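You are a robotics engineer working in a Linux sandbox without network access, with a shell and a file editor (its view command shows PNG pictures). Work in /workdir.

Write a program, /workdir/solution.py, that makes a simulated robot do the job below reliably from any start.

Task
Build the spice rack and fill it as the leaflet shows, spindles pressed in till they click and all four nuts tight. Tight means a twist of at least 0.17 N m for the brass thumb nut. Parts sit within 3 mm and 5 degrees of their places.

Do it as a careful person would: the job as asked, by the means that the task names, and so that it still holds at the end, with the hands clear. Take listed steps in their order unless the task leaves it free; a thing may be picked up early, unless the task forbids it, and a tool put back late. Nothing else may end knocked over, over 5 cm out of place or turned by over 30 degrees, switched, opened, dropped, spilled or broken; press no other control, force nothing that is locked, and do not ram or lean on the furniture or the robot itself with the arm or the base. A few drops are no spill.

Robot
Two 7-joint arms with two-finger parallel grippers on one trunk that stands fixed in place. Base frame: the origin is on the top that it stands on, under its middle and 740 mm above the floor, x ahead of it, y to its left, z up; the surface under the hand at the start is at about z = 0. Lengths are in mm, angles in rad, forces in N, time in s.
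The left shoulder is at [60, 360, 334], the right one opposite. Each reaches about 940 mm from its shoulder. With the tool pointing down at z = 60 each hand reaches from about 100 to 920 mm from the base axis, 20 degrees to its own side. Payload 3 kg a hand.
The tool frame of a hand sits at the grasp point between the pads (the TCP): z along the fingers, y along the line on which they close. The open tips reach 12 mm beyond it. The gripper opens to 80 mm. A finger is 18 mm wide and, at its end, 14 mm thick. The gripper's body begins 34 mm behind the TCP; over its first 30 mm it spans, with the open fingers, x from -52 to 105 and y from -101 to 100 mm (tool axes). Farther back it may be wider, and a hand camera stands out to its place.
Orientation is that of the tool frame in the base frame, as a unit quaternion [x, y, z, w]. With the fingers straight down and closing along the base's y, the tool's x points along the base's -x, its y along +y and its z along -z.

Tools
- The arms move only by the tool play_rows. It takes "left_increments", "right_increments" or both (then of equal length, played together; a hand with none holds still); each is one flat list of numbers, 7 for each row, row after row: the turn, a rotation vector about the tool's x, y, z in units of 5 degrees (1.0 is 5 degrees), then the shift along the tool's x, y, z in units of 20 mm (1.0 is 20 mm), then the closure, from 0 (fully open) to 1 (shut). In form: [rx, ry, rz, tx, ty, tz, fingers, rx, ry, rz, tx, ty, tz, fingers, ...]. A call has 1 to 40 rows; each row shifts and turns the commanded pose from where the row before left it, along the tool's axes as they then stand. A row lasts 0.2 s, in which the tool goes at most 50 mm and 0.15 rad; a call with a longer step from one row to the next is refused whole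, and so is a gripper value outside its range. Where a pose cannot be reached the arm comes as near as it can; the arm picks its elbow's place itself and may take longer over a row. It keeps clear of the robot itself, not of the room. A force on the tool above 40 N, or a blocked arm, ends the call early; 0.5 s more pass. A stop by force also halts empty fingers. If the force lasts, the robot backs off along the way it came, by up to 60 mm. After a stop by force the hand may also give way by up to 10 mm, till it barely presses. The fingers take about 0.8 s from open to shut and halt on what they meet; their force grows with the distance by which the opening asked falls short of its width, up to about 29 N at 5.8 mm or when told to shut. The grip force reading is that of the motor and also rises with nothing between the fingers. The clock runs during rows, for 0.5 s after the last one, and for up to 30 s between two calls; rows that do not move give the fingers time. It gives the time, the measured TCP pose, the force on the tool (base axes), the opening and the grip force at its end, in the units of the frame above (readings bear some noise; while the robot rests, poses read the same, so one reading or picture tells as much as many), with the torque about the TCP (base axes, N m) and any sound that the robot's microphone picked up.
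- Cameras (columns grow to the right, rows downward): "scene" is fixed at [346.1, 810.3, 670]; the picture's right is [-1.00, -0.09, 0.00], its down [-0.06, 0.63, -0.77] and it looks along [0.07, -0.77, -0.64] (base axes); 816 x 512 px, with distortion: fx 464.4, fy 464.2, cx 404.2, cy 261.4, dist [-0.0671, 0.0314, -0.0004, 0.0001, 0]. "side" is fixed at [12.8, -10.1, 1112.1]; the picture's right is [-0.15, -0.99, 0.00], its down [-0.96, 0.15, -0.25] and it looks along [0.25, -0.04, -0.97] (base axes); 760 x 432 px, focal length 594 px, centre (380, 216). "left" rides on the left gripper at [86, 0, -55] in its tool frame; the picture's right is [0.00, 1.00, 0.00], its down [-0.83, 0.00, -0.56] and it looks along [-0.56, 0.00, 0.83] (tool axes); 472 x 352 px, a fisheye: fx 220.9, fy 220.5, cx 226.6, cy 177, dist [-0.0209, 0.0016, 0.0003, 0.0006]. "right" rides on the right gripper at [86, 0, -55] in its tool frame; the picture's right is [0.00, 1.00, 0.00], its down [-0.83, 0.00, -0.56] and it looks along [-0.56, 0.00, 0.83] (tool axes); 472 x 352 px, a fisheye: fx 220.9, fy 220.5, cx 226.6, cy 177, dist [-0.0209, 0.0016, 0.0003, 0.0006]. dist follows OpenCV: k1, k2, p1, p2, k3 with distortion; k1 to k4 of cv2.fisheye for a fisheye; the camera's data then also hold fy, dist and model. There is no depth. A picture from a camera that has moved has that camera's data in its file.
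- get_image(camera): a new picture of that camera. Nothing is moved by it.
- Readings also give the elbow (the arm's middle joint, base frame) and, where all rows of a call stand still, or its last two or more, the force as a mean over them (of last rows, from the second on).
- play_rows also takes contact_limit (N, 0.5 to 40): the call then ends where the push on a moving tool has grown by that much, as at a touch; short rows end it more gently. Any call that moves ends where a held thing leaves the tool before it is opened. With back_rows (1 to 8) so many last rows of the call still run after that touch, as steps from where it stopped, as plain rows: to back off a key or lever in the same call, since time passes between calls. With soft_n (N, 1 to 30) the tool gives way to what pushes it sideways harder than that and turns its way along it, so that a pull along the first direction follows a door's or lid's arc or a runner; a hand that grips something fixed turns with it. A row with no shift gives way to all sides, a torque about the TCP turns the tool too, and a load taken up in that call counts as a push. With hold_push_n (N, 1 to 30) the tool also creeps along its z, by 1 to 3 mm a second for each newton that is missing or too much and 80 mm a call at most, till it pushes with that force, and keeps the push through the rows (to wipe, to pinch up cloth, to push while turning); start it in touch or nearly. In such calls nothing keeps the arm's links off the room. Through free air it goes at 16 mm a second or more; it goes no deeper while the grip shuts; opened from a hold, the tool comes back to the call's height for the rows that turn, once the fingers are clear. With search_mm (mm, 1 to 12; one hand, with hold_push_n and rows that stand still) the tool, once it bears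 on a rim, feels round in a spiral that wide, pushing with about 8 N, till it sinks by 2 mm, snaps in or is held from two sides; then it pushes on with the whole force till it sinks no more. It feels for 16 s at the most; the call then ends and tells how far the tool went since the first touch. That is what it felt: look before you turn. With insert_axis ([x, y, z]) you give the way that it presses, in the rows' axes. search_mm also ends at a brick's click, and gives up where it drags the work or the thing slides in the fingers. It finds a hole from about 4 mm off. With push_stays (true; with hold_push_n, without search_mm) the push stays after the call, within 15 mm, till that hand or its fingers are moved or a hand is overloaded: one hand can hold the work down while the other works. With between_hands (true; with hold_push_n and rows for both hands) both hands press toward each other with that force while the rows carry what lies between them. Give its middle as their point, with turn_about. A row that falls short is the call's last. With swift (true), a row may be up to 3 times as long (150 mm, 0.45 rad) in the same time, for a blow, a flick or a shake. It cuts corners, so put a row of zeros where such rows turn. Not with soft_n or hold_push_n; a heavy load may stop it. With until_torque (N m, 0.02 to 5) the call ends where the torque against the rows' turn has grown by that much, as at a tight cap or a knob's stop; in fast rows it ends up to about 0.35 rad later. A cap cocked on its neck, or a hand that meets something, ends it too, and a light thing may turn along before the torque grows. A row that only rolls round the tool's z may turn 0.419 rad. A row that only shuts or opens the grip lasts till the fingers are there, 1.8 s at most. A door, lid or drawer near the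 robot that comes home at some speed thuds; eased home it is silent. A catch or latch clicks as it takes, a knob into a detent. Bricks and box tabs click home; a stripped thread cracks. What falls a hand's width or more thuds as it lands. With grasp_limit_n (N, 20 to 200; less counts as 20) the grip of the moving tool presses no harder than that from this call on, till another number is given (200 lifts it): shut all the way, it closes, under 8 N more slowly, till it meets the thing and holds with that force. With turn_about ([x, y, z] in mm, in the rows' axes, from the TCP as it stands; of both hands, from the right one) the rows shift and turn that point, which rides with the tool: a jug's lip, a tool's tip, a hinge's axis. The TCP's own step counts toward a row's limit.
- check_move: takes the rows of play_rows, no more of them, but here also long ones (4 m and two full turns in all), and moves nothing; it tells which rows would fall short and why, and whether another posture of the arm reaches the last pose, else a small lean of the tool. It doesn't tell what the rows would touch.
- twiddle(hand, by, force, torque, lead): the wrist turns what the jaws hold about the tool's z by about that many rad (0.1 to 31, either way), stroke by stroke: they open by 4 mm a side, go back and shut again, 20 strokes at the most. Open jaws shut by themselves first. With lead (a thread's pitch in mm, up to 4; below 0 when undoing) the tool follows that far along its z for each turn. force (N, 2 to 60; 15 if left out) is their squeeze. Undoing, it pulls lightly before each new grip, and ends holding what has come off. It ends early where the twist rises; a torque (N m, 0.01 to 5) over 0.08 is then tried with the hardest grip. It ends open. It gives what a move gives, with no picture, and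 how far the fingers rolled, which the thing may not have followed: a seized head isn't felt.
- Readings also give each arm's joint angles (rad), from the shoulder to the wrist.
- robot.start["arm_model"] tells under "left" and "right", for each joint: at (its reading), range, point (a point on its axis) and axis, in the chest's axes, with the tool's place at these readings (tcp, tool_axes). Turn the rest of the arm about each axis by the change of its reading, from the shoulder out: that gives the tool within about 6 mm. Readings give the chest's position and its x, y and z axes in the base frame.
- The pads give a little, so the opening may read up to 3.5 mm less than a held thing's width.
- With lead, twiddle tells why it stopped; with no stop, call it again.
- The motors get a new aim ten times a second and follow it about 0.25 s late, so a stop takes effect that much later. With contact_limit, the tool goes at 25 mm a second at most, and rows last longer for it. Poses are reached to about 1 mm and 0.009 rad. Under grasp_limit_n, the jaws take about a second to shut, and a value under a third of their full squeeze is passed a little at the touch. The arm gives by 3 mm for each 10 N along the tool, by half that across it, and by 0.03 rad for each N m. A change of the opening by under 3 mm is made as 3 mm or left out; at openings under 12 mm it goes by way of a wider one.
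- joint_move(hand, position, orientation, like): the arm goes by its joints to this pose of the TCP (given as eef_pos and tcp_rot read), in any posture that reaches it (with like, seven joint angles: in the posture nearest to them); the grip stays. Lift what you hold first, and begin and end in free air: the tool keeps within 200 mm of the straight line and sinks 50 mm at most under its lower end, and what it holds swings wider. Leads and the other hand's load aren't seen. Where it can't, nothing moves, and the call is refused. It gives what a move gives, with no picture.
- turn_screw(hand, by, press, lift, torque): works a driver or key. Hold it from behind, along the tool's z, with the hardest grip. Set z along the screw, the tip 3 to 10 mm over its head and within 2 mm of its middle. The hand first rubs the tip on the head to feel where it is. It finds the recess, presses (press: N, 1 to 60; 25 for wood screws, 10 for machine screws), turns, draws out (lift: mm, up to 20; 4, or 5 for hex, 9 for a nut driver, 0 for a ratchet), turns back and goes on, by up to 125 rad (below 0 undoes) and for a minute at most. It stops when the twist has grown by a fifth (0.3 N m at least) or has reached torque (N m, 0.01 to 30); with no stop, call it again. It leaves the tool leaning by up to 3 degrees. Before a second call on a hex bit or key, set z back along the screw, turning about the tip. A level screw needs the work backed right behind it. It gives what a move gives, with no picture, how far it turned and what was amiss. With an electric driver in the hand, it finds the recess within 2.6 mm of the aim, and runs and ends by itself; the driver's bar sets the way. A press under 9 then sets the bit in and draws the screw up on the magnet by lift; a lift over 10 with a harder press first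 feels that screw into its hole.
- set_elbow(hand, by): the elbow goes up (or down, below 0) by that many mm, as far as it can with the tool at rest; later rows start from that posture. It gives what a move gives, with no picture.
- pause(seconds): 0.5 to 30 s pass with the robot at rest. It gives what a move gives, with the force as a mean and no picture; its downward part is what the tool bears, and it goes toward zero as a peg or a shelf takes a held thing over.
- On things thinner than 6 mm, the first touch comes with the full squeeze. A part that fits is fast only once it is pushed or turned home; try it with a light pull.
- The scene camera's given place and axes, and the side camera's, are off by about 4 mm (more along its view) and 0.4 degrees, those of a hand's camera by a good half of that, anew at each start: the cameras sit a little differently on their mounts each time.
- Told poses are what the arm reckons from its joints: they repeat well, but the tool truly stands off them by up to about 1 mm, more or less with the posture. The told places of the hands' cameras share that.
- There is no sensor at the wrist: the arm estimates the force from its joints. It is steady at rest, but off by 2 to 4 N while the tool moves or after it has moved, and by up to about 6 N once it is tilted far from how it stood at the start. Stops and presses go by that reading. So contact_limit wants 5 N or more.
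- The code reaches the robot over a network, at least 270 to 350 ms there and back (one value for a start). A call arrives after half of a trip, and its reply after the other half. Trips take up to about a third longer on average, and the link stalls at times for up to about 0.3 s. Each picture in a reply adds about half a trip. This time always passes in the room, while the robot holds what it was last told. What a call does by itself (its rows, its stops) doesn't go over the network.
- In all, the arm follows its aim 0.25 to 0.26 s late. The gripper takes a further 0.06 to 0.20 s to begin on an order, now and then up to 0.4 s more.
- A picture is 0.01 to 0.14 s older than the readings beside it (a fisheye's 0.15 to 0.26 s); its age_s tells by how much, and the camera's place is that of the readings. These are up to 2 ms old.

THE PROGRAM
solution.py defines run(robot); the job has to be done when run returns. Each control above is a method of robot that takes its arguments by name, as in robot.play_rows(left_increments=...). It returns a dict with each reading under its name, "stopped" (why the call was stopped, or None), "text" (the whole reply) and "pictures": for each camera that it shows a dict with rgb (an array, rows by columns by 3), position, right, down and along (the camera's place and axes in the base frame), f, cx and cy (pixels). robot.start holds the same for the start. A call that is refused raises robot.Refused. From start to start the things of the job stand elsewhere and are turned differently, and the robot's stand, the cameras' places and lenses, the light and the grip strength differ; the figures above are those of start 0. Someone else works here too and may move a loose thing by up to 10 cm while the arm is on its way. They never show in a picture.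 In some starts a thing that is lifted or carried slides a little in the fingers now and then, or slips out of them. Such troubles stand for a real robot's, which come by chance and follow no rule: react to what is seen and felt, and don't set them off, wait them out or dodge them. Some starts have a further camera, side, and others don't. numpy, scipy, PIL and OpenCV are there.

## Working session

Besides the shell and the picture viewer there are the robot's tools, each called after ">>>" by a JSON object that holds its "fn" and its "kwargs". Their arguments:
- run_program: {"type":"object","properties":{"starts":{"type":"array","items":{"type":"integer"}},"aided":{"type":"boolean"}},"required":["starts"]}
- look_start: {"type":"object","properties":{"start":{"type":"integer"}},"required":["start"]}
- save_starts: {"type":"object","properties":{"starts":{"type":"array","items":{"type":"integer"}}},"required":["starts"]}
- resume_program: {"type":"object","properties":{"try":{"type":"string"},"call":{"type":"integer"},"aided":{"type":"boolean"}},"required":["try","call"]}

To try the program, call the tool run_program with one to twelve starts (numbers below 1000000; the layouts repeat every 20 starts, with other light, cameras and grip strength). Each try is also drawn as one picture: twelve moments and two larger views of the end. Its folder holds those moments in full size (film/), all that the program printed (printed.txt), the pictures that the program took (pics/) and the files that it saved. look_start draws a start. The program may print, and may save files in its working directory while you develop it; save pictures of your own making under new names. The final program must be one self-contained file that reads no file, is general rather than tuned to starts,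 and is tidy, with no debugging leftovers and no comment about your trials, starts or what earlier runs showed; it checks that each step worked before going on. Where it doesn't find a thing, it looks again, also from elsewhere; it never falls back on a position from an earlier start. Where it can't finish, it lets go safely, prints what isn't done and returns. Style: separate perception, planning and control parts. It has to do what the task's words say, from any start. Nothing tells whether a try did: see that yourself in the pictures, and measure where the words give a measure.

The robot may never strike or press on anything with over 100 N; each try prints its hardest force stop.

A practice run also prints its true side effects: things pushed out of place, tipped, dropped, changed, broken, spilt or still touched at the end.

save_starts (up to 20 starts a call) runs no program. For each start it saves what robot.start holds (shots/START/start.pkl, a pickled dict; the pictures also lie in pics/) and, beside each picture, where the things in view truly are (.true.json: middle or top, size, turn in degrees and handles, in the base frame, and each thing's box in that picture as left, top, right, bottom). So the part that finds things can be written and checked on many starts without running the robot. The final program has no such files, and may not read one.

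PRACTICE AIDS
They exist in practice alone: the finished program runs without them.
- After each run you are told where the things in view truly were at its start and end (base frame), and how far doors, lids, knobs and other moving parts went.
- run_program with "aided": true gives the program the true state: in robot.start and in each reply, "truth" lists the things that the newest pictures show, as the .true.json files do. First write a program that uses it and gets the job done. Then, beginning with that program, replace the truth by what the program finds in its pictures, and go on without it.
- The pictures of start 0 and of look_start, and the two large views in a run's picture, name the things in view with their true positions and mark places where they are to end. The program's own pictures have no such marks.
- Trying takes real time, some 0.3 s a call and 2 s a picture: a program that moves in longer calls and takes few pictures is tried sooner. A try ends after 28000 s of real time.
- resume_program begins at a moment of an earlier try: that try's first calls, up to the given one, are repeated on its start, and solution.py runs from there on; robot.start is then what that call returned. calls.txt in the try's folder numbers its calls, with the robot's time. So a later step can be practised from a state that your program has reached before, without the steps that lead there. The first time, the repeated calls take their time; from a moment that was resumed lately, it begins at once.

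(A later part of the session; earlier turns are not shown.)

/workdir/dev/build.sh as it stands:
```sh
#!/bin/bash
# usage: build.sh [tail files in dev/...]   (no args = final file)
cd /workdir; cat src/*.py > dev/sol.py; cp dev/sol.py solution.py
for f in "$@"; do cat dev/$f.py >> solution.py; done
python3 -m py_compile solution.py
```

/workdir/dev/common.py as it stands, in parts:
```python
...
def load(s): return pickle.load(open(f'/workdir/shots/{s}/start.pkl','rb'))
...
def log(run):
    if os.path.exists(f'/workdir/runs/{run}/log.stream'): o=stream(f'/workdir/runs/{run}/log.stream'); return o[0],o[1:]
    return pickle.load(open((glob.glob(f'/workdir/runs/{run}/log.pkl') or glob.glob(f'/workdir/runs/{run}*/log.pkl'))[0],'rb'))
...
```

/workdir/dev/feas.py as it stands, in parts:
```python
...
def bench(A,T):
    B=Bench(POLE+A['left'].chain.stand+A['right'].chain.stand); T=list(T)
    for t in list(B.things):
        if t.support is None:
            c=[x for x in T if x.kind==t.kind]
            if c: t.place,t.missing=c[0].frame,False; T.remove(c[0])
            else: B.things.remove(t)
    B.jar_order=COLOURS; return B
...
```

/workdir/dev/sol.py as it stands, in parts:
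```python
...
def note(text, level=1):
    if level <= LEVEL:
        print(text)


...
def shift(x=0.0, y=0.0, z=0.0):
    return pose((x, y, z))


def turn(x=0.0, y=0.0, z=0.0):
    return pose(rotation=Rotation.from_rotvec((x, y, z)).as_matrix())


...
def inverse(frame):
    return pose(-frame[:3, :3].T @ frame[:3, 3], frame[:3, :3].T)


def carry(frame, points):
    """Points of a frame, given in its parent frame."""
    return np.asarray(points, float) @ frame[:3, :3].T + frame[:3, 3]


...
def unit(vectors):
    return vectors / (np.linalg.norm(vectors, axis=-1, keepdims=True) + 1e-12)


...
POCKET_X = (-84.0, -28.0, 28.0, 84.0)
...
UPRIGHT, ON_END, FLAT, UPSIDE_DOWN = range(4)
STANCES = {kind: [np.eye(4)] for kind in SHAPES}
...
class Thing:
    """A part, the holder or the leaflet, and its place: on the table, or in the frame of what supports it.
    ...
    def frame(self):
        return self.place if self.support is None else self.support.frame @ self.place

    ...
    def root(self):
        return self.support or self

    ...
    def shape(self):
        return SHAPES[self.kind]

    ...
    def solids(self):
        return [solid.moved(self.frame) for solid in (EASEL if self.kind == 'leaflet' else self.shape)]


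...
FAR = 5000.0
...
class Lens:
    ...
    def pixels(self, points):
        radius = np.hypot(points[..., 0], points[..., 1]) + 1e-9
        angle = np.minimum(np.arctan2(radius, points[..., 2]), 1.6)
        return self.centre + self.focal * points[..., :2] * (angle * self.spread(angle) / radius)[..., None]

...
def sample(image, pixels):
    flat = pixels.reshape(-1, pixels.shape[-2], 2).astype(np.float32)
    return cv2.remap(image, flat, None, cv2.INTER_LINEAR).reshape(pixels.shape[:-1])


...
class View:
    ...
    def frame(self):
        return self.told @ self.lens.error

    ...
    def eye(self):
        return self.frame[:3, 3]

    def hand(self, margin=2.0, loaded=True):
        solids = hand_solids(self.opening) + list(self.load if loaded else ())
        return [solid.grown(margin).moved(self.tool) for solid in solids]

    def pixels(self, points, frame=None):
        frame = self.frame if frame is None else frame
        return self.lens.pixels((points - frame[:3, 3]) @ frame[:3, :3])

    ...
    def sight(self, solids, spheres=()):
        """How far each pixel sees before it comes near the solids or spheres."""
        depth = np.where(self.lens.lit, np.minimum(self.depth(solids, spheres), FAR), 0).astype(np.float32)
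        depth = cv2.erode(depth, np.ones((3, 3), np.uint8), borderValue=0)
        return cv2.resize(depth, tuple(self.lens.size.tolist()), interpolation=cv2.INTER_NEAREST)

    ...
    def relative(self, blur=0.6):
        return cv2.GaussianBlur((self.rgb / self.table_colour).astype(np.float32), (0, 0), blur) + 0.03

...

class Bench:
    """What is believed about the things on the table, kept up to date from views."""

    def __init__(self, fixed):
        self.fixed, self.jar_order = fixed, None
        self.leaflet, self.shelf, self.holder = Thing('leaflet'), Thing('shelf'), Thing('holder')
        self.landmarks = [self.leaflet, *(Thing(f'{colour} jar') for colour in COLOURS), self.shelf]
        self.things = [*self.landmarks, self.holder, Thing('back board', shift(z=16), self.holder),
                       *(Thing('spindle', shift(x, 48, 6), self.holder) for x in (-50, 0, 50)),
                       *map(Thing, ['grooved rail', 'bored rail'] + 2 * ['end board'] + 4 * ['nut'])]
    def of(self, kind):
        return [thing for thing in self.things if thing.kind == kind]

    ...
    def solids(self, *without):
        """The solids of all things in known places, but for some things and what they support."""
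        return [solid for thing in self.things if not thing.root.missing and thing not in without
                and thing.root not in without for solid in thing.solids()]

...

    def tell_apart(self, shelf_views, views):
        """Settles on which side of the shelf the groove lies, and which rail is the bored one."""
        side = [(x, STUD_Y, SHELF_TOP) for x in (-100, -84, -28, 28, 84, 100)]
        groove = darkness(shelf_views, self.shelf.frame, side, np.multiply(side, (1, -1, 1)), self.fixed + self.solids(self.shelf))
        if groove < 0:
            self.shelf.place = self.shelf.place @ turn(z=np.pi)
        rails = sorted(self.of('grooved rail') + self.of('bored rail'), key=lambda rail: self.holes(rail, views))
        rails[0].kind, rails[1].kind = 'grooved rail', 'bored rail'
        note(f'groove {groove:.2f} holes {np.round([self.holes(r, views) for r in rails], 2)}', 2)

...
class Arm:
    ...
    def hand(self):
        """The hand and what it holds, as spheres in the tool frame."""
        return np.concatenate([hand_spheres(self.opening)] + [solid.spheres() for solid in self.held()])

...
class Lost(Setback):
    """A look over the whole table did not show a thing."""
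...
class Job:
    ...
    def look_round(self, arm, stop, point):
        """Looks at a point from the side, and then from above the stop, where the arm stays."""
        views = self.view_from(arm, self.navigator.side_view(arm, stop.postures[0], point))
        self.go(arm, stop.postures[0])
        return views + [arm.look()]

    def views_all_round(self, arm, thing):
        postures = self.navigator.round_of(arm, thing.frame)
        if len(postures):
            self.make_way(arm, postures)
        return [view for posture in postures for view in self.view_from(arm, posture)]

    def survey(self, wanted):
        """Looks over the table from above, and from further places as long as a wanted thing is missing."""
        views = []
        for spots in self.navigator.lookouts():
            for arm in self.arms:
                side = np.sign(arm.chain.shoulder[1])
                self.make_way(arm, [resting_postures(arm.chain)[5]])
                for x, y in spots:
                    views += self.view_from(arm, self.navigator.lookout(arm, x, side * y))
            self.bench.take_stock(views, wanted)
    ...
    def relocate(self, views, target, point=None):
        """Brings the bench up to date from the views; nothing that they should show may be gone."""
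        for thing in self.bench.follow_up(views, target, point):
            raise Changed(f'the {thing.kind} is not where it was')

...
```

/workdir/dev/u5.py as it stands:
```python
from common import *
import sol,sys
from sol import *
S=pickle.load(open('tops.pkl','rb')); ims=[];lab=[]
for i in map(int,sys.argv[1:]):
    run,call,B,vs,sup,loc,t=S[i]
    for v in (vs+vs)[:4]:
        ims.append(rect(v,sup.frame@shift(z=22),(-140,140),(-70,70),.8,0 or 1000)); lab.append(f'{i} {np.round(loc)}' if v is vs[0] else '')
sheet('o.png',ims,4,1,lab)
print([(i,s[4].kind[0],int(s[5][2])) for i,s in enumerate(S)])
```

```bash
cd /workdir; cat src/g_control.py; cat dev/devlog.py; cat dev/inject.py
```

```text
# ======================================================================================================
# Control
# ======================================================================================================

class Setback(Exception):
    """A step did not work; it may be tried again after a new look. `weight` tells how many attempts that uses up."""
    weight = 1.0


class Refusal(Setback):
    """The robot would not make a move, or not all of it."""


class Arm:
    """One arm: its readings, its moves and its camera."""

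    def __init__(self, robot, name, readings):
        self.robot, self.name, self.readings = robot, name, readings
        model = robot.start['arm_model'][name]
        self.chain = Chain(model, np.array(robot.start['chest position'], float))
        self.lens = Lens(robot.start['pictures'][name], self.tool)
        self.aim = self.tool
        self.closure = 0.0
        self.other, self.sounds = None, []
        self.load, self.hold, self.taken_from = None, None, None

    def reading(self, name):
        return np.array(self.readings[f'{self.name}_{name}'], float)

    @property
    def tool(self):
        return pose(self.reading('eef_pos'), Rotation.from_quat(self.reading('tcp_rot')).as_matrix())

    @property
    def posture(self):
        return self.reading('joint angles')

    @property
    def opening(self):
        return float(self.reading('opening'))

    def hand(self):
        """The hand and what it holds, as spheres in the tool frame."""
        return np.concatenate([hand_spheres(self.opening)] + [solid.spheres() for solid in self.held()])

    def held(self):
        return self.load.solids() if self.load else []

    def body(self):
        return self.chain.filled(self.posture, self.hand())

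    def call(self, control, **arguments):
        try:
            reply = getattr(self.robot, control)(**arguments)
        except self.robot.Refused as refusal:
            raise Refusal(f'{control} was refused: {refusal}')
        self.readings.update(reply)
        self.sounds.append(str(reply.get('heard') or ''))
        return reply

    def heard_click(self):
        return any('snap' in sound or 'click' in sound for sound in self.sounds)

    def play(self, poses, **options):
        """Leads the tool through the poses, one row each; tells whether a touch that the options ask for ended that."""
        for first in range(0, len(poses), 40):
            rows = []
            for goal in poses[first:first + 40]:
                step = inverse(self.aim) @ goal
                rows += [*rotation_vector(step[:3, :3]) / np.radians(5), *step[:3, 3] / 20, self.closure]
                self.aim = goal
            reply = self.call('play_rows', **{f'{self.name}_increments': [float(v) for v in rows]}, **options)
            distance, angle = apart(self.aim, self.tool)
            fell_short = 'out of reach' in reply['text'] and (distance > 2.5 or angle > 0.03)
            if reply['stopped'] or fell_short:
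                self.aim = self.tool
                if options and reply['stopped'] and not any(word in reply['stopped'] for word in ('held thing', 'blocked')):
                    return True
                raise self._failure(reply)
        return False

    def line(self, goal, step=30.0, **options):
        """Moves the tool straight to a pose, by at most `step` in each row; tells what `play` tells."""
        start = self.aim
        spin = rotation_vector(start[:3, :3].T @ goal[:3, :3])
        count = int(max(apart(start, goal)[0] / step, np.linalg.norm(spin) / 0.12)) + 1
        shares = np.arange(1, count + 1) / count
        return self.play([pose(start[:3, 3] + s * (goal[:3, 3] - start[:3, 3]), (start @ turn(*s * spin))[:3, :3])
                          for s in shares], **options)

    def follow(self, postures):
        """Goes by the joints through the postures, in legs that keep the tool near their chords.

        A leg that cannot be finished is gone back along, so that the arm is not left in a tight place.
        """
        for goal in postures:
            start = self.posture
            path = self.chain.forward(np.linspace(start, goal, 9))[:, :3, 3]
            bow = np.linalg.norm(path - np.linspace(path[0], path[-1], 9), axis=1).max()
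            legs = np.linspace(start, goal, int(max(np.sqrt(bow / 45), np.abs(goal - start)[:6].max() / 1.6)) + 2)
            for before, posture in zip(legs, legs[1:]):
                try:
                    self._swing(posture)
                except Setback:
                    self.chain.failed.append(self.posture)
                    with suppress(Setback):
                        self._swing(before)
                    raise

    def _swing(self, posture):
        tool = self.chain.forward(posture)[0]
        try:
            reply = self.call('joint_move', hand=self.name, position=tool[:3, 3].tolist(), like=posture.tolist(),
                              orientation=Rotation.from_matrix(tool[:3, :3]).as_quat().tolist())
        except Refusal:
            way = self.chain.forward(np.linspace(self.posture, posture, 60))
            pace = max(apart(*pair)[0] / 25 + apart(*pair)[1] / 0.12 for pair in zip(way, way[1:]))
            self.play(way[::-max(int(1 / max(pace, 0.01)), 1)][::-1])
            return
        self.aim = tool
        if reply['stopped'] or apart(tool, self.tool)[0] > 8:
            self.aim = self.tool
            raise self._failure(reply)

    def _failure(self, reply):
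        if reply['stopped']:
            return Setback(f'the {self.name} arm did not get there: {reply["stopped"]}')
        return Refusal(f'a pose was out of reach of the {self.name} arm')

    def open_to(self, width):
        self.closure = float(np.clip(1 - width / 80, 0, 1))
        self.play([self.aim])

    def look(self):
        picture = self.call('get_image', camera=self.name)['pictures'][self.name]
        own = self.body()[:(self.chain.links <= 3).sum()]
        return View(picture, self.lens, self.tool, self.opening, np.concatenate([own, self.other.body()]), self.held())

    def feel_in(self, push, radius):
        """Feels round in a spiral for the hole that the held thing rests beside."""
        self.play([self.aim] * 2, hold_push_n=push, search_mm=radius, insert_axis=(-self.aim[2, :3]).tolist())
        self.aim = self.tool

    def quarter_roll(self):
        """Turns the hand about its own axis, the way that the wrist has more room."""
        way = np.sign(self.chain.low[6] + self.chain.high[6] - 2 * self.posture[6]) * self.chain.roll_sense
        self.line(self.aim @ turn(z=way * np.pi / 2))

    def twiddle(self, by, torque, **options):
        """Turns what stands between the jaws; tells why that was stopped, if it was, and how far the fingers rolled."""
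        reply = self.call('twiddle', hand=self.name, by=by, torque=torque, **options)
        self.aim, self.closure = self.tool, 1 - self.opening / 80
        return reply['stopped'] or '', abs(float(reply.get('fingers rolled') or 0))


class _Log:
    def __init__(s, robot):
        import time, pickle, glob
        s._r = robot; s.start = robot.start; s.Refused = robot.Refused; s.items = []; s.t0 = time.time(); s.n = 0; s.old = []; s.lines = []
        replay = globals().get('REPLAY')
        if replay:
            s.start, items = pickle.load(open(glob.glob(f'/workdir/runs/{replay[0]}/log.pkl')[0], 'rb')); s.old = items[:replay[1]]
        s.quiet = bool(s.old); s.out = open('notes.txt', 'w'); s.keep = open('log.stream', 'wb'); pickle.dump(s.start, s.keep)
    def __getattr__(s, name):
        import pickle
        def f(**k):
            s.n += 1
            try: r = getattr(s._r, name)(**k)
            except s._r.Refused as e:
                pickle.dump((name, k, str(e)), s.keep); note(f'REFUSED {name} {str(e)[:150]}', 3); raise
            pickle.dump((name, k, r if name == 'get_image' else {a: b for a, b in r.items() if a != 'pictures'}), s.keep); s.keep.flush()
            s.time = r.get('time') or s.time
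            if name == 'get_image': s.truth = r.get('truth') or []
            extra = [l for l in r['text'].split('\n') if l and not l.startswith(('time', 'left_', 'right_', 'chest', 'left joints', 'right joints', 'taken', 'truth', 'stops so far'))]
            if r.get('stopped') and r['stopped'] not in ' '.join(extra): extra.append('stopped: ' + r['stopped'])
            extra = [e for e in extra if 'by as much as was asked' not in e]
            if extra: note(f'    {name}: ' + ' | '.join(extra).replace('the twist at the wrist rose to the torque asked for','torque').replace('the commanded pose now lies on the row\'s line, as far along as the tool got','')[:400], 3)
            return r
        return f


_run = run
def run(robot):
    import time, pickle
    global note
    log = _Log(robot); log.time = 0
    def note(text, level=1):
        log.out.write(f'[{log.n} {log.time or 0:.0f}s] {text}\n'); log.out.flush()
        if level <= LEVEL: print(f'[{log.n}] {text}'[:110])
    states = open('states.stream', 'wb'); follow = Bench.follow_up; stock = Bench.take_stock
    def keep(self, tag, views, target=None):
        pickle.dump((log.n, tag, len(views), self.things.index(target) if target else None, [(t.kind, t.place, t.support and t.support.kind, t.missing, t.fitted, t.fallen) for t in self.things],
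                     [(v.lens.error, [(s.frame, s.half, s.is_round, s.colour) for s in v.load]) for v in views]), states); states.flush()
    def follow_up(self, views, target, point=None): keep(self, 'follow', views, target); r = follow(self, views, target, point); target and check(target, target.frame, np.eye(4)); return r
    def take_stock(self, views, w): stock(self, views, w); keep(self, 'stock', views)
    Bench.follow_up, Bench.take_stock = follow_up, take_stock
    NAMES = {'rack shelf board': 'shelf', 'gallery spindle': 'spindle', 'brass thumb nut': 'nut', 'paprika jar': 'red jar', 'turmeric jar': 'yellow jar', 'oregano jar': 'green jar', 'pepper jar': 'black jar'}
    def check(*a):
        try: check1(*a)
        except Exception as e: note(f'check failed {e!r}', 3)
    def check1(thing, frame, axes):
        kind = thing.kind
        if kind == 'holder': kind, frame = 'back board', frame @ shift(z=16)
        T = [t for t in log.truth if NAMES.get(t['name'], t['name']) == kind]
        if T:
            mid = (frame @ shift(z=T[0]['size'][2] / 2))[:3, 3]; t = min(T, key=lambda t: np.linalg.norm(mid - t['centre']))
            d = (t['yaw'] + 90 * (kind == 'end board') - np.degrees(yaw_of(frame)) + 90) % 180 - 90
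            if np.linalg.norm(mid - t['centre']) < 60: note(f'  TRUE {"held " if axes[2, 2] < 0.9 else ""}{kind} {np.round((t["centre"] - mid) @ axes[:3, :3], 1)} tilt {t["tilt"]}' + ('' if SHAPES[kind][0].is_round else f' yaw {d:.1f}'), 3)
    measure = Job.measure_load
    def measure_load(self, arm, views):
        check(arm.load, arm.tool @ arm.load.place, on_table(0, 0, np.arctan2(-arm.tool[0, 1], arm.tool[1, 1])) @ DOWN)
        pickle.dump((log.n, 'load', len(views), arm.load.kind, arm.load.place), states)
        return measure(self, arm, views)
    Job.measure_load = measure_load
    try: _run(log)
    except Exception:
        import traceback; print(traceback.format_exc()[-700:]); note(traceback.format_exc(), 3)
    print('calls %d sim %.0f real %.0f cpu %.0f' % (log.n, log.time or 0, time.time() - log.t0, time.process_time()))


_take = Job.take; _rng = None
ATTEMPTS = 7
CHANCE = {'back board': .6, 'spindle': .25, 'end board': .3, 'nut': .2, 'grooved rail': .15, 'bored rail': .15, **{j: .35 for j in JARS}}
def take(self, transfer):
    global _rng
    _rng = _rng or np.random.default_rng(int(self.arms[0].robot.start['pictures']['left']['rgb'].astype(int).sum()))
    thing, arm = transfer.thing, transfer.arm
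    first = thing.stance == UPRIGHT and not getattr(thing, 'tested', False) and transfer.seat is not None
    _take(self, transfer)
    if first:
        thing.tested = True
    if not first or _rng.uniform() > CHANCE.get(thing.kind, 0): return
    here, goal = arm.tool @ thing.place, transfer.end.frame
    for share in _rng.uniform(0.1, 0.7, 8):
        spot = pose(here[:3, 3] + share * (goal[:3, 3] - here[:3, 3]), here[:3, :3]); spot[2, 3] = 0
        if not self.planner.has_room(thing, spot) or self.bench.shelf.solids()[0].distance(spot[:3, 3]) < 70: continue
        stop = self.planner.stops(arm, thing, arm.hold, spot, inverse(thing.place)[None], arm.hold.loose, near=arm.posture)[0]
        if stop.cost < 2:
            self.make_way(arm, stop.postures); self.go(arm, stop.postures[0]); break
    with suppress(Setback):
        sign = _rng.choice([-1, 1])
        tilt = turn(x=sign * _rng.uniform(.15, .4)) if thing.kind in BOARDS else turn(y=sign * _rng.uniform(0, .15 if 'rail' in thing.kind else .45))
        arm.line(raised(arm.aim, _rng.uniform(0, 20)) @ tilt)
    note(f'INJECT {thing.kind} at {np.round(arm.tool[:3, 3])}', 2)
    arm.open_to(80); arm.play([arm.aim] * 3); arm.open_to(0)
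    self.check_grip(arm)
Job.take = take
_persist = Job.persist
def work(self):
    self.persist(self.get_bearings)
    site = self.planner.better_site(self.seats)
    with suppress(Setback):
        if site is not None: self.persist(lambda: self.move_shelf(site))
        self.persist(self.free_parts)
    broken = False
    for i, seat in enumerate(self.seats):
        if broken and i < 12: continue
        self.get_clear()
        try: self.persist(lambda: self.fill(seat))
        except Setback as e:
            note(f'GAVE UP {seat.kind}: {e}', 0)
            for arm in self.arms:
                self.get_clear()
                if arm.load: arm.open_to(70); arm.load = None
            for t in self.bench.missing(): self.bench.things.remove(t)
            for t in self.bench.loose():
                if t.stance != UPRIGHT: t.fitted = True
            if 3 < i < 8: broken = True
        self.misfits = 0
        for arm in self.arms: arm.chain.failed.clear()
Job.work = work
```

```bash
cd /workdir/dev; export OMP_NUM_THREADS=1; ./build.sh devlog; (M=0 python3 u6.py > o1.txt &  M=2 python3 u6.py > o2.txt; wait); cat o1.txt; echo; cat o2.txt; python3 u5.py 0 1 2 3 4 5
```

```text
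0 100 s [-40 -26  52] [(0.19, [-39, -24], 0, 0.12), (0.17, [63, 48], 0, 0.17)] 2s
1 100 s [17 -6 22] [(0.19, [-42, -24], 0, 0.14), (0.23, [18, -9], 38, 0.19)] 2s
2 100 s [ 8 -4 24] [(0.17, [-42, -27], 0, 0.13), (0.23, [9, -6], 22, 0.21)] 2s
3 100 s [13 -3 23] [(0.18, [72, -30], 0, 0.13), (0.22, [18, 6], 15, 0.19)] 1s
4 105 s [-22 -32  52] [(0.17, [-21, -33], 0, 0.12), (0.2, [78, 18], 0, 0.17)] 1s
5 105 h [-27  40  50] [(0.17, [-27, 42], 0, 0.11), (0.18, [27, -21], 172, 0.18)] 1s
6 105 h [12 37 50] [(0.17, [15, 39], 0, 0.16), (0.18, [24, -21], 172, 0.18)] 1s
7 107 s [-86 -18  44] [(0.18, [-87, -15], 0, 0.13), (0.17, [84, 48], 8, 0.16)] 1s
8 107 h [21 36 50] [(0.16, [21, 36], 0, 0.13), (0.21, [21, -21], 0, 0.2)] 1s
9 107 s [102   4  24] [(0.18, [-84, -15], 0, 0.15), (0.22, [105, 12], 0, 0.2)] 1s
10 108 s [-54 -19  52] [(0.18, [-54, -18], 0, 0.12), (0.17, [3, 48], 0, 0.17)] 1s
11 108 s [-18   6  22] [(0.18, [-57, -21], 0, 0.14), (0.25, [-18, 3], 52, 0.2)] 1s
12 108 s [114 -23  25] [(0.18, [-54, -18], 0, 0.13), (0.23, [96, -18], 0, 0.21)] 1s
13 112 s [-27 -32  52] [(0.19, [-27, -27], 0, 0.14), (0.18, [-42, -6], 120, 0.17)] 1s
14 112 h [-46  27  30] [(0.13, [-30, 15], 0, 0.11), (0.21, [-36, 21], 90, 0.2)] 1s
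15 112 s [70  5 23] [(0.18, [-27, -27], 0, 0.17), (0.23, [69, 6], 142, 0.18)] 1s
16 115 h [26 38 50] [(0.12, [24, 36], 0, 0.09), (0.18, [-27, 18], 0, 0.15)] 1s
17 115 h [43 39 50] [(0.14, [33, 45], 0, 0.09), (0.19, [-15, 18], 0, 0.16)] 1s
18 115 h [-30  20  33] [(0.16, [33, 42], 0, 0.1), (0.22, [-21, 21], 82, 0.17)] 1s
19 115 s [40 -3 22] [(0.15, [18, 12], 0, 0.13), (0.23, [27, -3], 0, 0.2)] 1s

0 100 s [-40 -26  52] [(0.12, [-42, -30], 0, 0.06), (0.12, [0, 9], 90, 0.11)] 1s
1 100 s [17 -6 22] [(0.13, [-42, -30], 0, 0.1), (0.23, [18, -6], 30, 0.13)] 2s
2 100 s [ 8 -4 24] [(0.13, [-42, -27], 0, 0.09), (0.24, [6, -6], 15, 0.13)] 2s
3 100 s [13 -3 23] [(0.13, [75, -33], 0, 0.1), (0.15, [54, 9], 90, 0.11)] 1s
4 105 s [-22 -32  52] [(0.16, [-21, -30], 0, 0.07), (0.17, [-54, 9], 90, 0.15)] 1s
5 105 h [-27  40  50] [(0.2, [-27, 42], 0, 0.06), (0.09, [69, 15], 98, 0.09)] 0s
6 105 h [12 37 50] [(0.2, [-27, 39], 0, 0.2), (0.1, [69, 9], 98, 0.08)] 0s
7 107 s [-86 -18  44] [(0.08, [54, 9], 0, 0.05), (0.12, [-54, 9], 90, 0.11)] 1s
8 107 h [21 36 50] [(0.16, [18, 36], 0, 0.05), (0.09, [3, 57], 0, 0.09)] 0s
9 107 s [102   4  24] [(0.07, [90, -6], 0, 0.06), (0.17, [99, 3], 15, 0.13)] 1s
10 108 s [-54 -19  52] [(0.1, [-54, -18], 0, 0.08), (0.13, [0, 12], 90, 0.12)] 1s
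11 108 s [-18   6  22] [(0.1, [-54, -21], 0, 0.08), (0.24, [-15, 9], 52, 0.15)] 1s
12 108 s [114 -23  25] [(0.12, [-54, -21], 0, 0.08), (0.21, [117, -24], 0, 0.15)] 1s
13 112 s [-27 -32  52] [(0.15, [-27, -33], 0, 0.08), (0.14, [-51, 12], 82, 0.12)] 1s
14 112 h [-46  27  30] [(0.04, [-39, 6], 0, 0.03), (0.21, [-48, 30], 82, 0.12)] 0s
15 112 s [70  5 23] [(0.13, [48, -24], 0, 0.12), (0.2, [75, 3], 150, 0.16)] 1s
16 115 h [26 38 50] [(0.19, [24, 39], 0, 0.04), (0.12, [69, 9], 98, 0.09)] 0s
17 115 h [43 39 50] [(0.13, [45, 39], 0, 0.06), (0.09, [69, 6], 90, 0.08)] 1s
18 115 h [-30  20  33] [(0.15, [45, 39], 0, 0.06), (0.2, [-33, 27], 75, 0.1)] 1s
19 115 s [40 -3 22] [(0.08, [6, -12], 0, 0.06), (0.23, [39, -3], 172, 0.15)] 2s
[(0, 's', 52), (1, 's', 21), (2, 's', 24), (3, 's', 22), (4, 's', 52), (5, 'h', 49), (6, 'h', 50), (7, 's', 44), (8, 'h', 50), (9, 's', 23), (10, 's', 52), (11, 's', 22), (12, 's', 24), (13, 's', 52), (14, 'h', 30), (15, 's', 23), (16, 'h', 50), (17, 'h', 49), (18, 'h', 33), (19, 's', 22)]
```

View /workdir/dev/o.png

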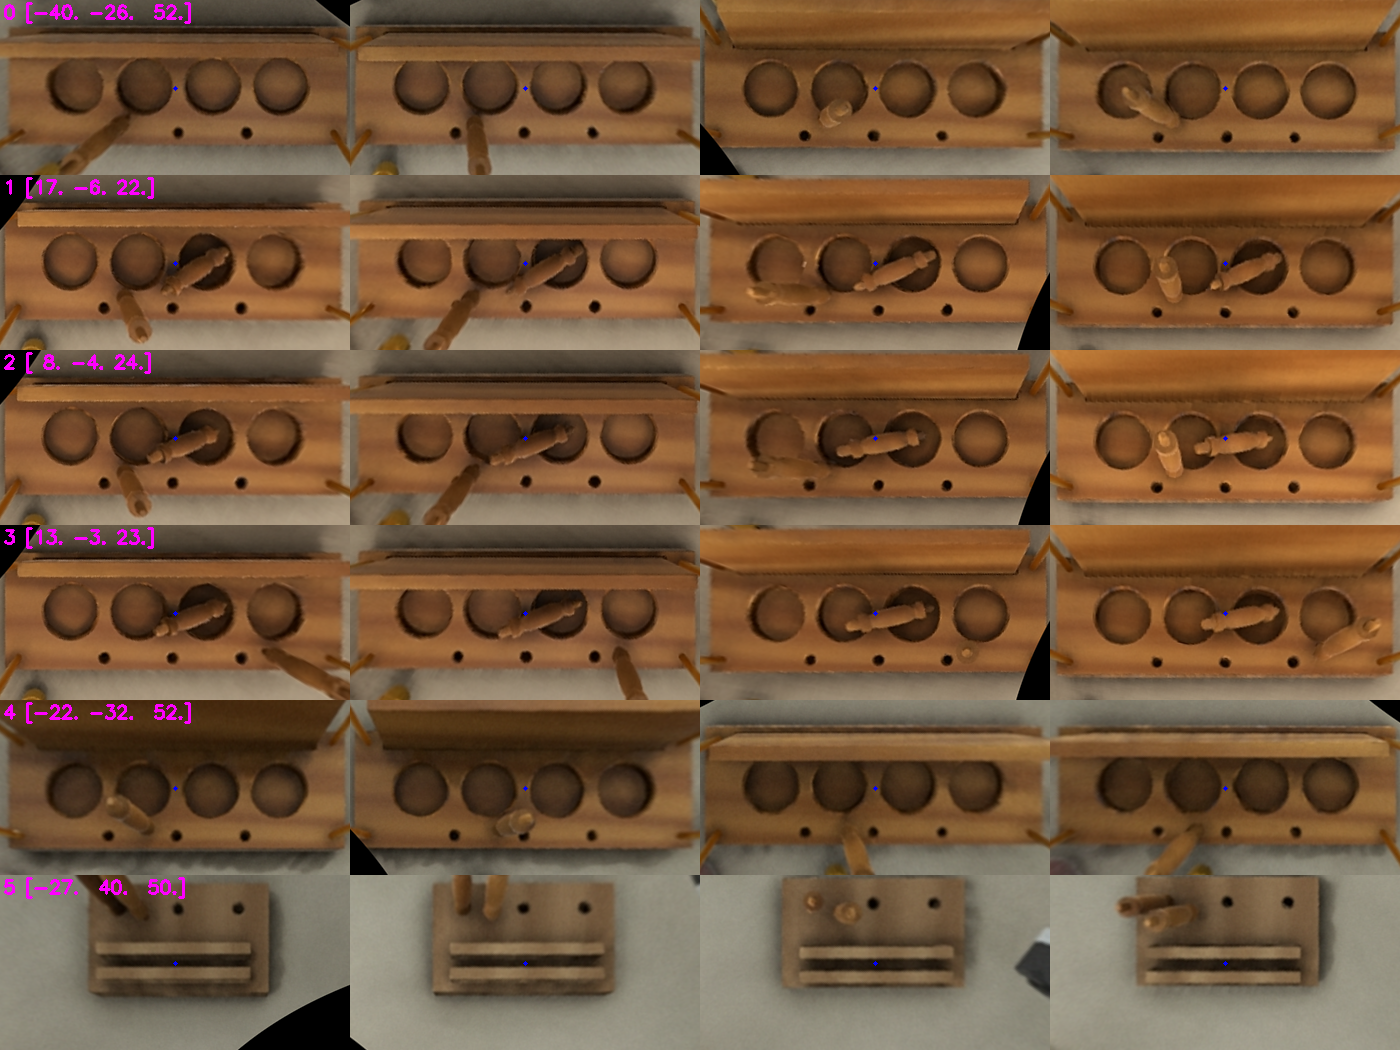

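```bash
cd /workdir/dev; export OMP_NUM_THREADS=1; cat > u7.py <<'E'
from common import *
import sol,sys,time
from sol import *
S=pickle.load(open('tops.pkl','rb'))
class Ridges:
    def __init__(s,views,others):
        s.views=views
        s.images=[np.log(v.relative()) for v in views]
        s.free=[(v.sight(v.hand(4.0)+others,v.limbs)==FAR).astype(np.float32) for v in views]
    def raw(s,middles,axes,IN=3,OUT=9):
        P=middles[:,None]+np.linspace(-21,21,7)[:,None]*axes[:,None]; out=[]
        for v,im,fr in zip(s.views,s.images,s.free):
            ray=unit(P-v.eye); across=np.cross(ray,axes[:,None]); sine=np.linalg.norm(across,axis=-1)
            px=v.pixels(P); step=v.pixels(P+unit(across))-px
            Q=(px[None]+np.array([-OUT,-IN,IN,OUT])[:,None,None,None]*step).astype(np.float32)
            C=np.stack([cv2.remap(im,q,None,cv2.INTER_LINEAR) for q in Q]); F=np.min([cv2.remap(fr,q,None,cv2.INTER_LINEAR) for q in Q[[0,3]]],0)
            a,b=C[1]-C[0],C[2]-C[3]
            out.append(np.stack([a[...,0],a[...,0]-a[...,2],b[...,0],b[...,0]-b[...,2],F*sine]).astype(np.float16))
        return np.array(out)
def trues(B,vs,sup):
    T={tuple(t['centre']):t for v in vs for t in v.truth or [] if 'spindle' in t['name']}
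    out=[]
    for t in T.values():
        p=carry(inverse(sup.frame),np.array(t['centre'],float))
        if any(np.linalg.norm(x.solids()[0].frame[:3,3]-t['centre'])<8 for x in B.of('spindle') if not x.missing): continue
        if abs(p[0])<150 and abs(p[1])<75 and p[2]>12: out.append((*p,t['tilt']))
    return np.array(out)
if __name__=='__main__':
  D=[]
  for i,(run,call,B,vs,sup,loc,t) in enumerate(S):
    R=Ridges(vs,B.fixed+[x for t in B.things if not t.root.missing for x in t.solids()[t is sup:]]); slab=sup.shape[0]; top=2*slab.half[2]
    g=np.stack(np.meshgrid(*[np.arange(-h,h+1,56/20) for h in slab.half[:2]],[0]),-1)[:,:,0]+slab.frame[:3,3]*(1,1,0)
    raws=[R.raw(carry(sup.frame,g.reshape(-1,3)+(0,0,top+z)),np.tile(sup.frame[:3,:3]@a,(g[...,0].size,1))) for z,a in [(34,(0,0,1.))]+[(6,(np.cos(a),np.sin(a),0)) for a in np.arange(24)*np.pi/24]]
    D.append((sup.kind,g,np.array(raws),trues(B,vs,sup))); print(i,np.round(D[-1][3]).astype(int).tolist())
  pickle.dump(D,open('/tmp/raws.pkl','wb'))
E
python3 u7.py; ls -la /tmp/raws.pkl
```

```text
0 [[-40, -26, 52, 0]]
1 [[-40, -27, 52, 0], [17, -6, 22, 76]]
2 [[-40, -26, 52, 0], [8, -4, 24, 107]]
3 [[76, -32, 52, 1]]
4 [[-22, -32, 52, 1]]
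5 [[-27, 40, 50, 0]]
6 [[12, 37, 50, 0], [-27, 40, 50, 0]]
7 [[-86, -18, 44, 0]]
8 [[21, 36, 50, 0]]
9 [[102, 4, 24, 73], [-86, -17, 44, 1]]
10 [[-54, -19, 52, 0]]
11 [[-18, 6, 22, 77], [-55, -19, 52, 0]]
12 [[114, -23, 25, 90], [-54, -19, 52, 0]]
13 [[-27, -32, 52, 1]]
14 [[-46, 27, 30, 71]]
15 [[70, 5, 23, 103], [47, -23, 52, 0], [-28, -31, 52, 0]]
16 [[26, 38, 50, 0]]
17 [[43, 39, 50, 0], [26, 38, 50, 0]]
18 [[42, 39, 50, 0], [-30, 20, 33, 66], [26, 38, 50, 0]]
19 [[40, -3, 22, 77]]
-rw-r--r-- 1 agent agent 404017254 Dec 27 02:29 /tmp/raws.pkl
```

```bash
cd /workdir/dev; export OMP_NUM_THREADS=1; cat > u8.py <<'E'
import pickle,numpy as np,cv2,sys
D=pickle.load(open('/tmp/raws.pkl','rb'))
def score(raw,mode,CL=.3,seg=0):
    r=raw.astype(np.float32); a,aw,b,bw,w=[r[:,:,i] for i in range(5)]
    if mode==2: e=np.minimum(np.clip(a+np.maximum(aw,0),-CL,CL),np.clip(b+np.maximum(bw,0),-CL,CL))
    if mode==3: e=np.minimum(np.clip(np.maximum(a,0)+np.maximum(aw,0),-CL,CL),np.clip(np.maximum(b,0)+np.maximum(bw,0),-CL,CL))
    if mode==4: e=np.minimum(np.clip(np.abs(a)+np.maximum(aw,0),-CL,CL),np.clip(np.abs(b)+np.maximum(bw,0),-CL,CL))
    if mode==5: e=np.minimum(np.clip(np.maximum(a,-.5*a)+np.maximum(aw,0),-CL,CL),np.clip(np.maximum(b,-.5*b)+np.maximum(bw,0),-CL,CL))
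    if mode==6: e=np.minimum(np.clip(a+2*aw,-CL,CL),np.clip(b+2*bw,-CL,CL))
    if mode==7: e=np.minimum(np.clip(np.maximum(a,0)+2*aw,-CL,CL),np.clip(np.maximum(b,0)+2*bw,-CL,CL))
    return (w*e).sum((1,3))/(w.sum((1,3))+5)
def ev(mode,CL,k,verbose=0,gain=1.):
    rows=[]
    for i,(kind,g,raw,T) in enumerate(D):
        sc=score(raw,mode,CL).reshape(25,*g.shape[:2])
        if k:
            n=np.zeros_like(sc); m=np.array([cv2.dilate(s,np.ones((1,3))) for s in sc]); n[:,:,20:]=m[:,:,:-20]; n[:,:,:-20]=np.maximum(n[:,:,:-20],m[:,:,20:]); sc[1:]-=k*np.maximum(n,0)[1:]
        sc[0]*=gain
        d=np.linalg.norm(g[None,...,:2]-T[:,None,None,:2],axis=-1)
        far=d.min(0)>22
        t=T[0] if i not in(1,2,6,17,18) else T[1 if i in(1,2,18) else 0]; j=[k for k in range(len(T)) if (T[k]==t).all()][0]
        sub=sc[:1] if t[3]<20 else sc[1:]; oth=sc[1:] if t[3]<20 else sc[:1]
        near=np.where(d[j]<15,sub.max(0),-9); p=np.unravel_index(near.argmax(),near.shape)
        rows.append((near.max(),d[j][p],np.where(d[j]<22,oth.max(0),-9).max(),sc[0][far].max(),sc[1:,far].max(),t[3]<20))
    R=np.array(rows,float)
    if verbose: print(np.round(R,2))
    st=R[:,5]>0; m=R[:,0]-R[:,2:5].max(1)
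    print(mode,CL,k,'stand true min/mean %.3f %.3f false %.3f %.3f| lie %.3f %.3f false %.3f %.3f| err %.1f %.1f margin %.3f wins %d'%(R[st,0].min(),R[st,0].mean(),R[:,3].max(),R[:,3].mean(),R[~st,0].min(),R[~st,0].mean(),R[:,4].max(),R[:,4].mean(),R[st,1].mean(),R[~st,1].mean(),m.min(),(m>0).sum()),flush=True)
if __name__=='__main__':
  for mode in (2,3,4,5,6,7):
    for CL in(.15,.3):
        ev(mode,CL,.7)
E
python3 u8.py
```

```text
2 0.15 0.7 stand true min/mean 0.030 0.080 false 0.084 0.066| lie 0.101 0.115 false 0.097 0.075| err 2.9 4.3 margin -0.062 wins 18
2 0.3 0.7 stand true min/mean 0.047 0.138 false 0.158 0.115| lie 0.195 0.218 false 0.187 0.111| err 2.2 3.9 margin -0.077 wins 16
3 0.15 0.7 stand true min/mean 0.081 0.100 false 0.088 0.075| lie 0.081 0.095 false 0.085 0.064| err 2.9 4.7 margin -0.003 wins 19
3 0.3 0.7 stand true min/mean 0.159 0.182 false 0.163 0.135| lie 0.164 0.196 false 0.166 0.113| err 2.7 4.2 margin 0.025 wins 20
4 0.15 0.7 stand true min/mean 0.089 0.104 false 0.098 0.083| lie 0.072 0.083 false 0.088 0.071| err 3.9 7.9 margin -0.027 wins 12
4 0.3 0.7 stand true min/mean 0.160 0.196 false 0.163 0.142| lie 0.164 0.185 false 0.155 0.123| err 3.4 6.4 margin 0.007 wins 20
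5 0.15 0.7 stand true min/mean 0.084 0.103 false 0.093 0.079| lie 0.076 0.087 false 0.087 0.068| err 3.0 8.0 margin -0.009 wins 16
5 0.3 0.7 stand true min/mean 0.159 0.190 false 0.163 0.138| lie 0.159 0.188 false 0.159 0.116| err 2.4 4.3 margin 0.025 wins 20
6 0.15 0.7 stand true min/mean 0.073 0.088 false 0.101 0.079| lie 0.056 0.095 false 0.086 0.069| err 2.5 5.9 margin -0.032 wins 11
6 0.3 0.7 stand true min/mean 0.131 0.167 false 0.168 0.136| lie 0.084 0.174 false 0.146 0.103| err 2.6 5.3 margin -0.065 wins 14
7 0.15 0.7 stand true min/mean 0.084 0.095 false 0.103 0.083| lie 0.056 0.093 false 0.088 0.070| err 3.2 7.5 margin -0.033 wins 10
7 0.3 0.7 stand true min/mean 0.155 0.179 false 0.174 0.144| lie 0.097 0.175 false 0.158 0.115| err 3.0 7.1 margin -0.055 wins 15
```

```bash
cd /workdir/dev; export OMP_NUM_THREADS=1; python3 - <<'E'
from u8 import *
for CL,k in((.3,0),(.4,0),(.4,.7),(.4,.4),(.55,.7),(.55,0)): ev(3,CL,k)
ev(3,.4,.7,1)
E
```

```text
3 0.3 0 stand true min/mean 0.159 0.182 false 0.163 0.135| lie 0.203 0.229 false 0.188 0.150| err 2.7 4.3 margin 0.003 wins 20
3 0.4 0 stand true min/mean 0.184 0.223 false 0.210 0.160| lie 0.251 0.290 false 0.244 0.180| err 1.9 4.7 margin -0.002 wins 19
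3 0.4 0.7 stand true min/mean 0.184 0.223 false 0.210 0.160| lie 0.212 0.255 false 0.218 0.141| err 1.9 3.8 margin 0.019 wins 20
3 0.4 0.4 stand true min/mean 0.184 0.223 false 0.210 0.160| lie 0.237 0.269 false 0.229 0.152| err 1.9 3.5 margin 0.019 wins 20
3 0.55 0.7 stand true min/mean 0.198 0.266 false 0.262 0.177| lie 0.255 0.326 false 0.292 0.172| err 1.8 3.3 margin 0.009 wins 20
3 0.55 0 stand true min/mean 0.198 0.266 false 0.262 0.177| lie 0.281 0.362 false 0.318 0.216| err 1.8 4.9 margin -0.053 wins 18
[[0.22 3.31 0.09 0.19 0.1  1.  ]
 [0.27 7.51 0.13 0.16 0.21 0.  ]
 [0.27 3.91 0.11 0.18 0.18 0.  ]
 [0.22 2.91 0.12 0.16 0.18 1.  ]
 [0.2  1.64 0.07 0.17 0.11 1.  ]
 [0.21 0.49 0.1  0.13 0.09 1.  ]
 [0.28 0.76 0.1  0.11 0.1  1.  ]
 [0.19 3.3  0.09 0.17 0.12 1.  ]
 [0.25 1.3  0.11 0.17 0.09 1.  ]
 [0.22 1.99 0.13 0.19 0.14 0.  ]
 [0.23 1.81 0.09 0.15 0.11 1.  ]
 [0.3  4.63 0.14 0.15 0.22 0.  ]
 [0.23 4.08 0.15 0.15 0.16 0.  ]
 [0.24 3.9  0.1  0.17 0.11 1.  ]
 [0.27 5.02 0.07 0.21 0.2  0.  ]
 [0.26 1.1  0.15 0.17 0.2  0.  ]
 [0.24 0.24 0.1  0.15 0.09 1.  ]
 [0.18 0.95 0.1  0.15 0.09 1.  ]
 [0.21 4.83 0.11 0.1  0.15 0.  ]
 [0.27 1.43 0.11 0.18 0.18 0.  ]]
3 0.4 0.7 stand true min/mean 0.184 0.223 false 0.210 0.160| lie 0.212 0.255 false 0.218 0.141| err 1.9 3.8 margin 0.019 wins 20
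```

```bash
cd /workdir/dev; cat ed.py; python3 - <<'E'
from ed import *
sub('c2','''class Bench:
    """What is believed''','''def loose_spindle(views, support, others):
    """A score and the pose on a support at which the views most plainly show a spindle, standing or lying.

    Wood on wood shows as a band that is lighter or warmer than both of its flanks. A band that recurs at
    the pitch of the pockets counts as the support's own.
    """
    slab, pitch = support.shape[0], 20
    step = (POCKET_X[1] - POCKET_X[0]) / pitch
    spots = np.stack(np.meshgrid(*(np.arange(-half, half, step) for half in slab.half[:2]), slab.half[2]), -1) + slab.frame[:3, 3]
    frames = [np.eye(4)] + [turn(z=yaw) @ STANCES['spindle'][ON_END] for yaw in np.arange(24) * np.pi / 24]
    total, weight = np.zeros((2, len(frames), *spots.shape[:2]))
    for view in views:
        red, _, blue = cv2.split(np.log(view.relative()))
        free = (view.sight(view.hand(4.0) + others, view.limbs) == FAR).astype(np.float32)
        for index, frame in enumerate(frames):
            points = carry(support.frame, spots + carry(frame, [(0, 0, z) for z in range(13, 56, 7)]))
            across, pixels = np.cross(unit(points - view.eye), (support.frame @ frame)[:3, 2]), view.pixels(points)
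            band, flanks = pixels + np.multiply.outer([(-3, 3), (-9, 9)], view.pixels(points + unit(across)) - pixels)
            rise = sum(np.maximum(sample(image, band) - sample(image, flanks), 0) for image in (red, red - blue))
            share = sample(free, flanks).min(0) * np.linalg.norm(across, axis=-1)
            total[index] += (share * np.minimum(rise.min(0), 0.4)).sum(-1)
            weight[index] += share.sum(-1)
    scores = total / (weight + 5)
    beside = np.pad(scores[1:], ((0, 0), (0, 0), (pitch, pitch)))
    scores[1:] -= 0.5 * np.maximum(beside[..., :-2 * pitch], beside[..., 2 * pitch:])
    index, row, column = np.unravel_index(scores.argmax(), scores.shape)
    return scores.max(), shift(*spots[row, column, 0]) @ frames[index]


class Bench:
    """What is believed''')
sub('c2','''    def tell_apart(self''','''    def spot_on_supports(self, spindle, views_of):
        """Takes the likeliest place for a missing spindle that the close views of each support offer."""
        best = 0.15
        for support, views in views_of.items():
            others = self.fixed + self.solids(spindle, support) + support.solids()[1:]
            others += [solid for thing in self.things if thing.support is support and thing is not spindle for solid in thing.solids()]
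            score, place = loose_spindle(views, support, others)
            note(f'  loose on {support.kind} {score:.2f} {np.round(place[:3, 3])} {np.round(place[:3, 2], 2)}', 2)
            if score > best:
                best, spindle.place, spindle.support, spindle.missing, spindle.fallen = score, place, support, False, True

    def tell_apart(self''')
sub('h_','''                return views
        raise Lost('not found: ' + ', '.join(thing.kind for thing in wanted if thing.missing))
''','''                return views
        self.search_supports([thing for thing in wanted if thing.missing and thing.kind == 'spindle'])
        if any(thing.missing for thing in wanted):
            raise Lost('not found: ' + ', '.join(thing.kind for thing in wanted if thing.missing))
        return views

    def search_supports(self, spindles):
        """Looks closely at the shelf and the holder for spindles that are not on the table."""
        views_of = {}
        for support in (self.bench.shelf, self.bench.holder) if spindles else ():
            views = [view for arm in self.arms for view in self.views_all_round(arm, support)]
            if views:
                self.relocate(views, support)
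                views_of[support] = views
        for spindle in spindles:
            self.bench.spot_on_supports(spindle, views_of)
''')
E
./build.sh; cat > u9.py <<'E'
from common import *
import sol,time
from sol import *
from u7 import trues,S
sol.note=lambda t,l=0:print(t,end=' ')
for i,(run,call,B,vs,sup,loc,t) in enumerate(S):
    t0=time.time(); th=Thing('spindle'); B.spot_on_supports(th,{sup:vs})
    if th.missing: print('none'); continue
    m=th.solids()[0].frame[:3,3]; m=carry(inverse(sup.frame),m); T=trues(B,vs,sup); j=np.linalg.norm(T[:,:3]-m,axis=1).argmin()
    print(np.round(T[j,:3]-m),T[j,3],'%.1fs'%(time.time()-t0))
E
OMP_NUM_THREADS=1 python3 u9.py
```

```text
def sub(f,a,b,n=1):
    p='/workdir/src/'+[x for x in __import__('os').listdir('/workdir/src') if x.startswith(f)][0]
    s=open(p).read(); assert s.count(a)>=1,(f,a); assert n==0 or s.count(a)==n,(f,a,s.count(a)); open(p,'w').write(s.replace(a,b))
def between(f,a,b,new):
    "replaces from the start of a up to (not including) b"
    p='/workdir/src/'+[x for x in __import__('os').listdir('/workdir/src') if x.startswith(f)][0]
    s=open(p).read(); assert s.count(a)==1,(f,a,s.count(a)); i=s.index(a); j=s.index(b,i+1) if b else len(s); open(p,'w').write(s[:i]+new+s[j:])
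  loose on shelf 0.22 [-43. -28.  18.] [0. 0. 1.] [ 2.  2. -1.] 0.0 1.4s
  loose on shelf 0.28 [ -1. -13.  24.] [0.92 0.38 0.  ] [-14.  -6.  -2.] 76.0 1.1s
  loose on shelf 0.28 [-28. -15.  24.] [0.97 0.26 0.  ] [ 2.  2. -1.] 107.0 1.1s
  loose on shelf 0.22 [ 78. -34.  18.] [0. 0. 1.] [-2.  2. -1.] 1.0 1.1s
  loose on shelf 0.20 [-20. -31.  18.] [0. 0. 1.] [-1. -1. -1.] 1.0 1.1s
  loose on holder 0.21 [-27.  41.  16.] [0. 0. 1.] [ 0. -0. -1.] 0.0 0.6s
  loose on holder 0.28 [12. 38. 16.] [0. 0. 1.] [ 1. -1. -1.] 0.0 0.6s
  loose on shelf 0.19 [-85. -14.  18.] [0. 0. 1.] [-1. -3. -9.] 0.0 1.1s
  loose on holder 0.25 [20. 35. 16.] [0. 0. 1.] [ 1.  1. -1.] 0.0 0.6s
  loose on shelf 0.24 [70. -4. 24.] [0.97 0.26 0.  ] [-2. -1. -0.] 73.0 1.2s
  loose on shelf 0.23 [-54. -17.  18.] [0. 0. 1.] [-0. -2. -1.] 0.0 1.1s
  loose on shelf 0.30 [-38. -22.  24.] [0.61 0.79 0.  ] [-1.  0. -3.] 77.0 1.1s
  loose on shelf 0.24 [ 83. -26.  24.] [1. 0. 0.] [-4.  3.  0.] 90.0 1.1s
  loose on shelf 0.24 [-29. -28.  18.] [0. 0. 1.] [ 2. -3. -1.] 1.0 1.1s
  loose on holder 0.28 [-51.  -2.  22.] [0.13 0.99 0.  ] [ 0. -6.  7.] 71.0 0.6s
  loose on shelf 0.27 [96. -9. 24.] [-0.87  0.5   0.  ] [ 5. -4. -2.] 103.0 1.2s
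  loose on holder 0.24 [26. 38. 16.] [0. 0. 1.] [-0. -0. -1.] 0.0 0.7s
  loose on holder 0.18 [43. 38. 16.] [0. 0. 1.] [-0.  1. -1.] 0.0 0.6s
  loose on holder 0.24 [-37. -13.  22.] [0.13 0.99 0.  ] [ 3. -2. 10.] 66.0 0.6s
  loose on shelf 0.28 [ 4. -3. 24.] [1. 0. 0.] [ 0.  0. -3.] 77.0 1.2s
```

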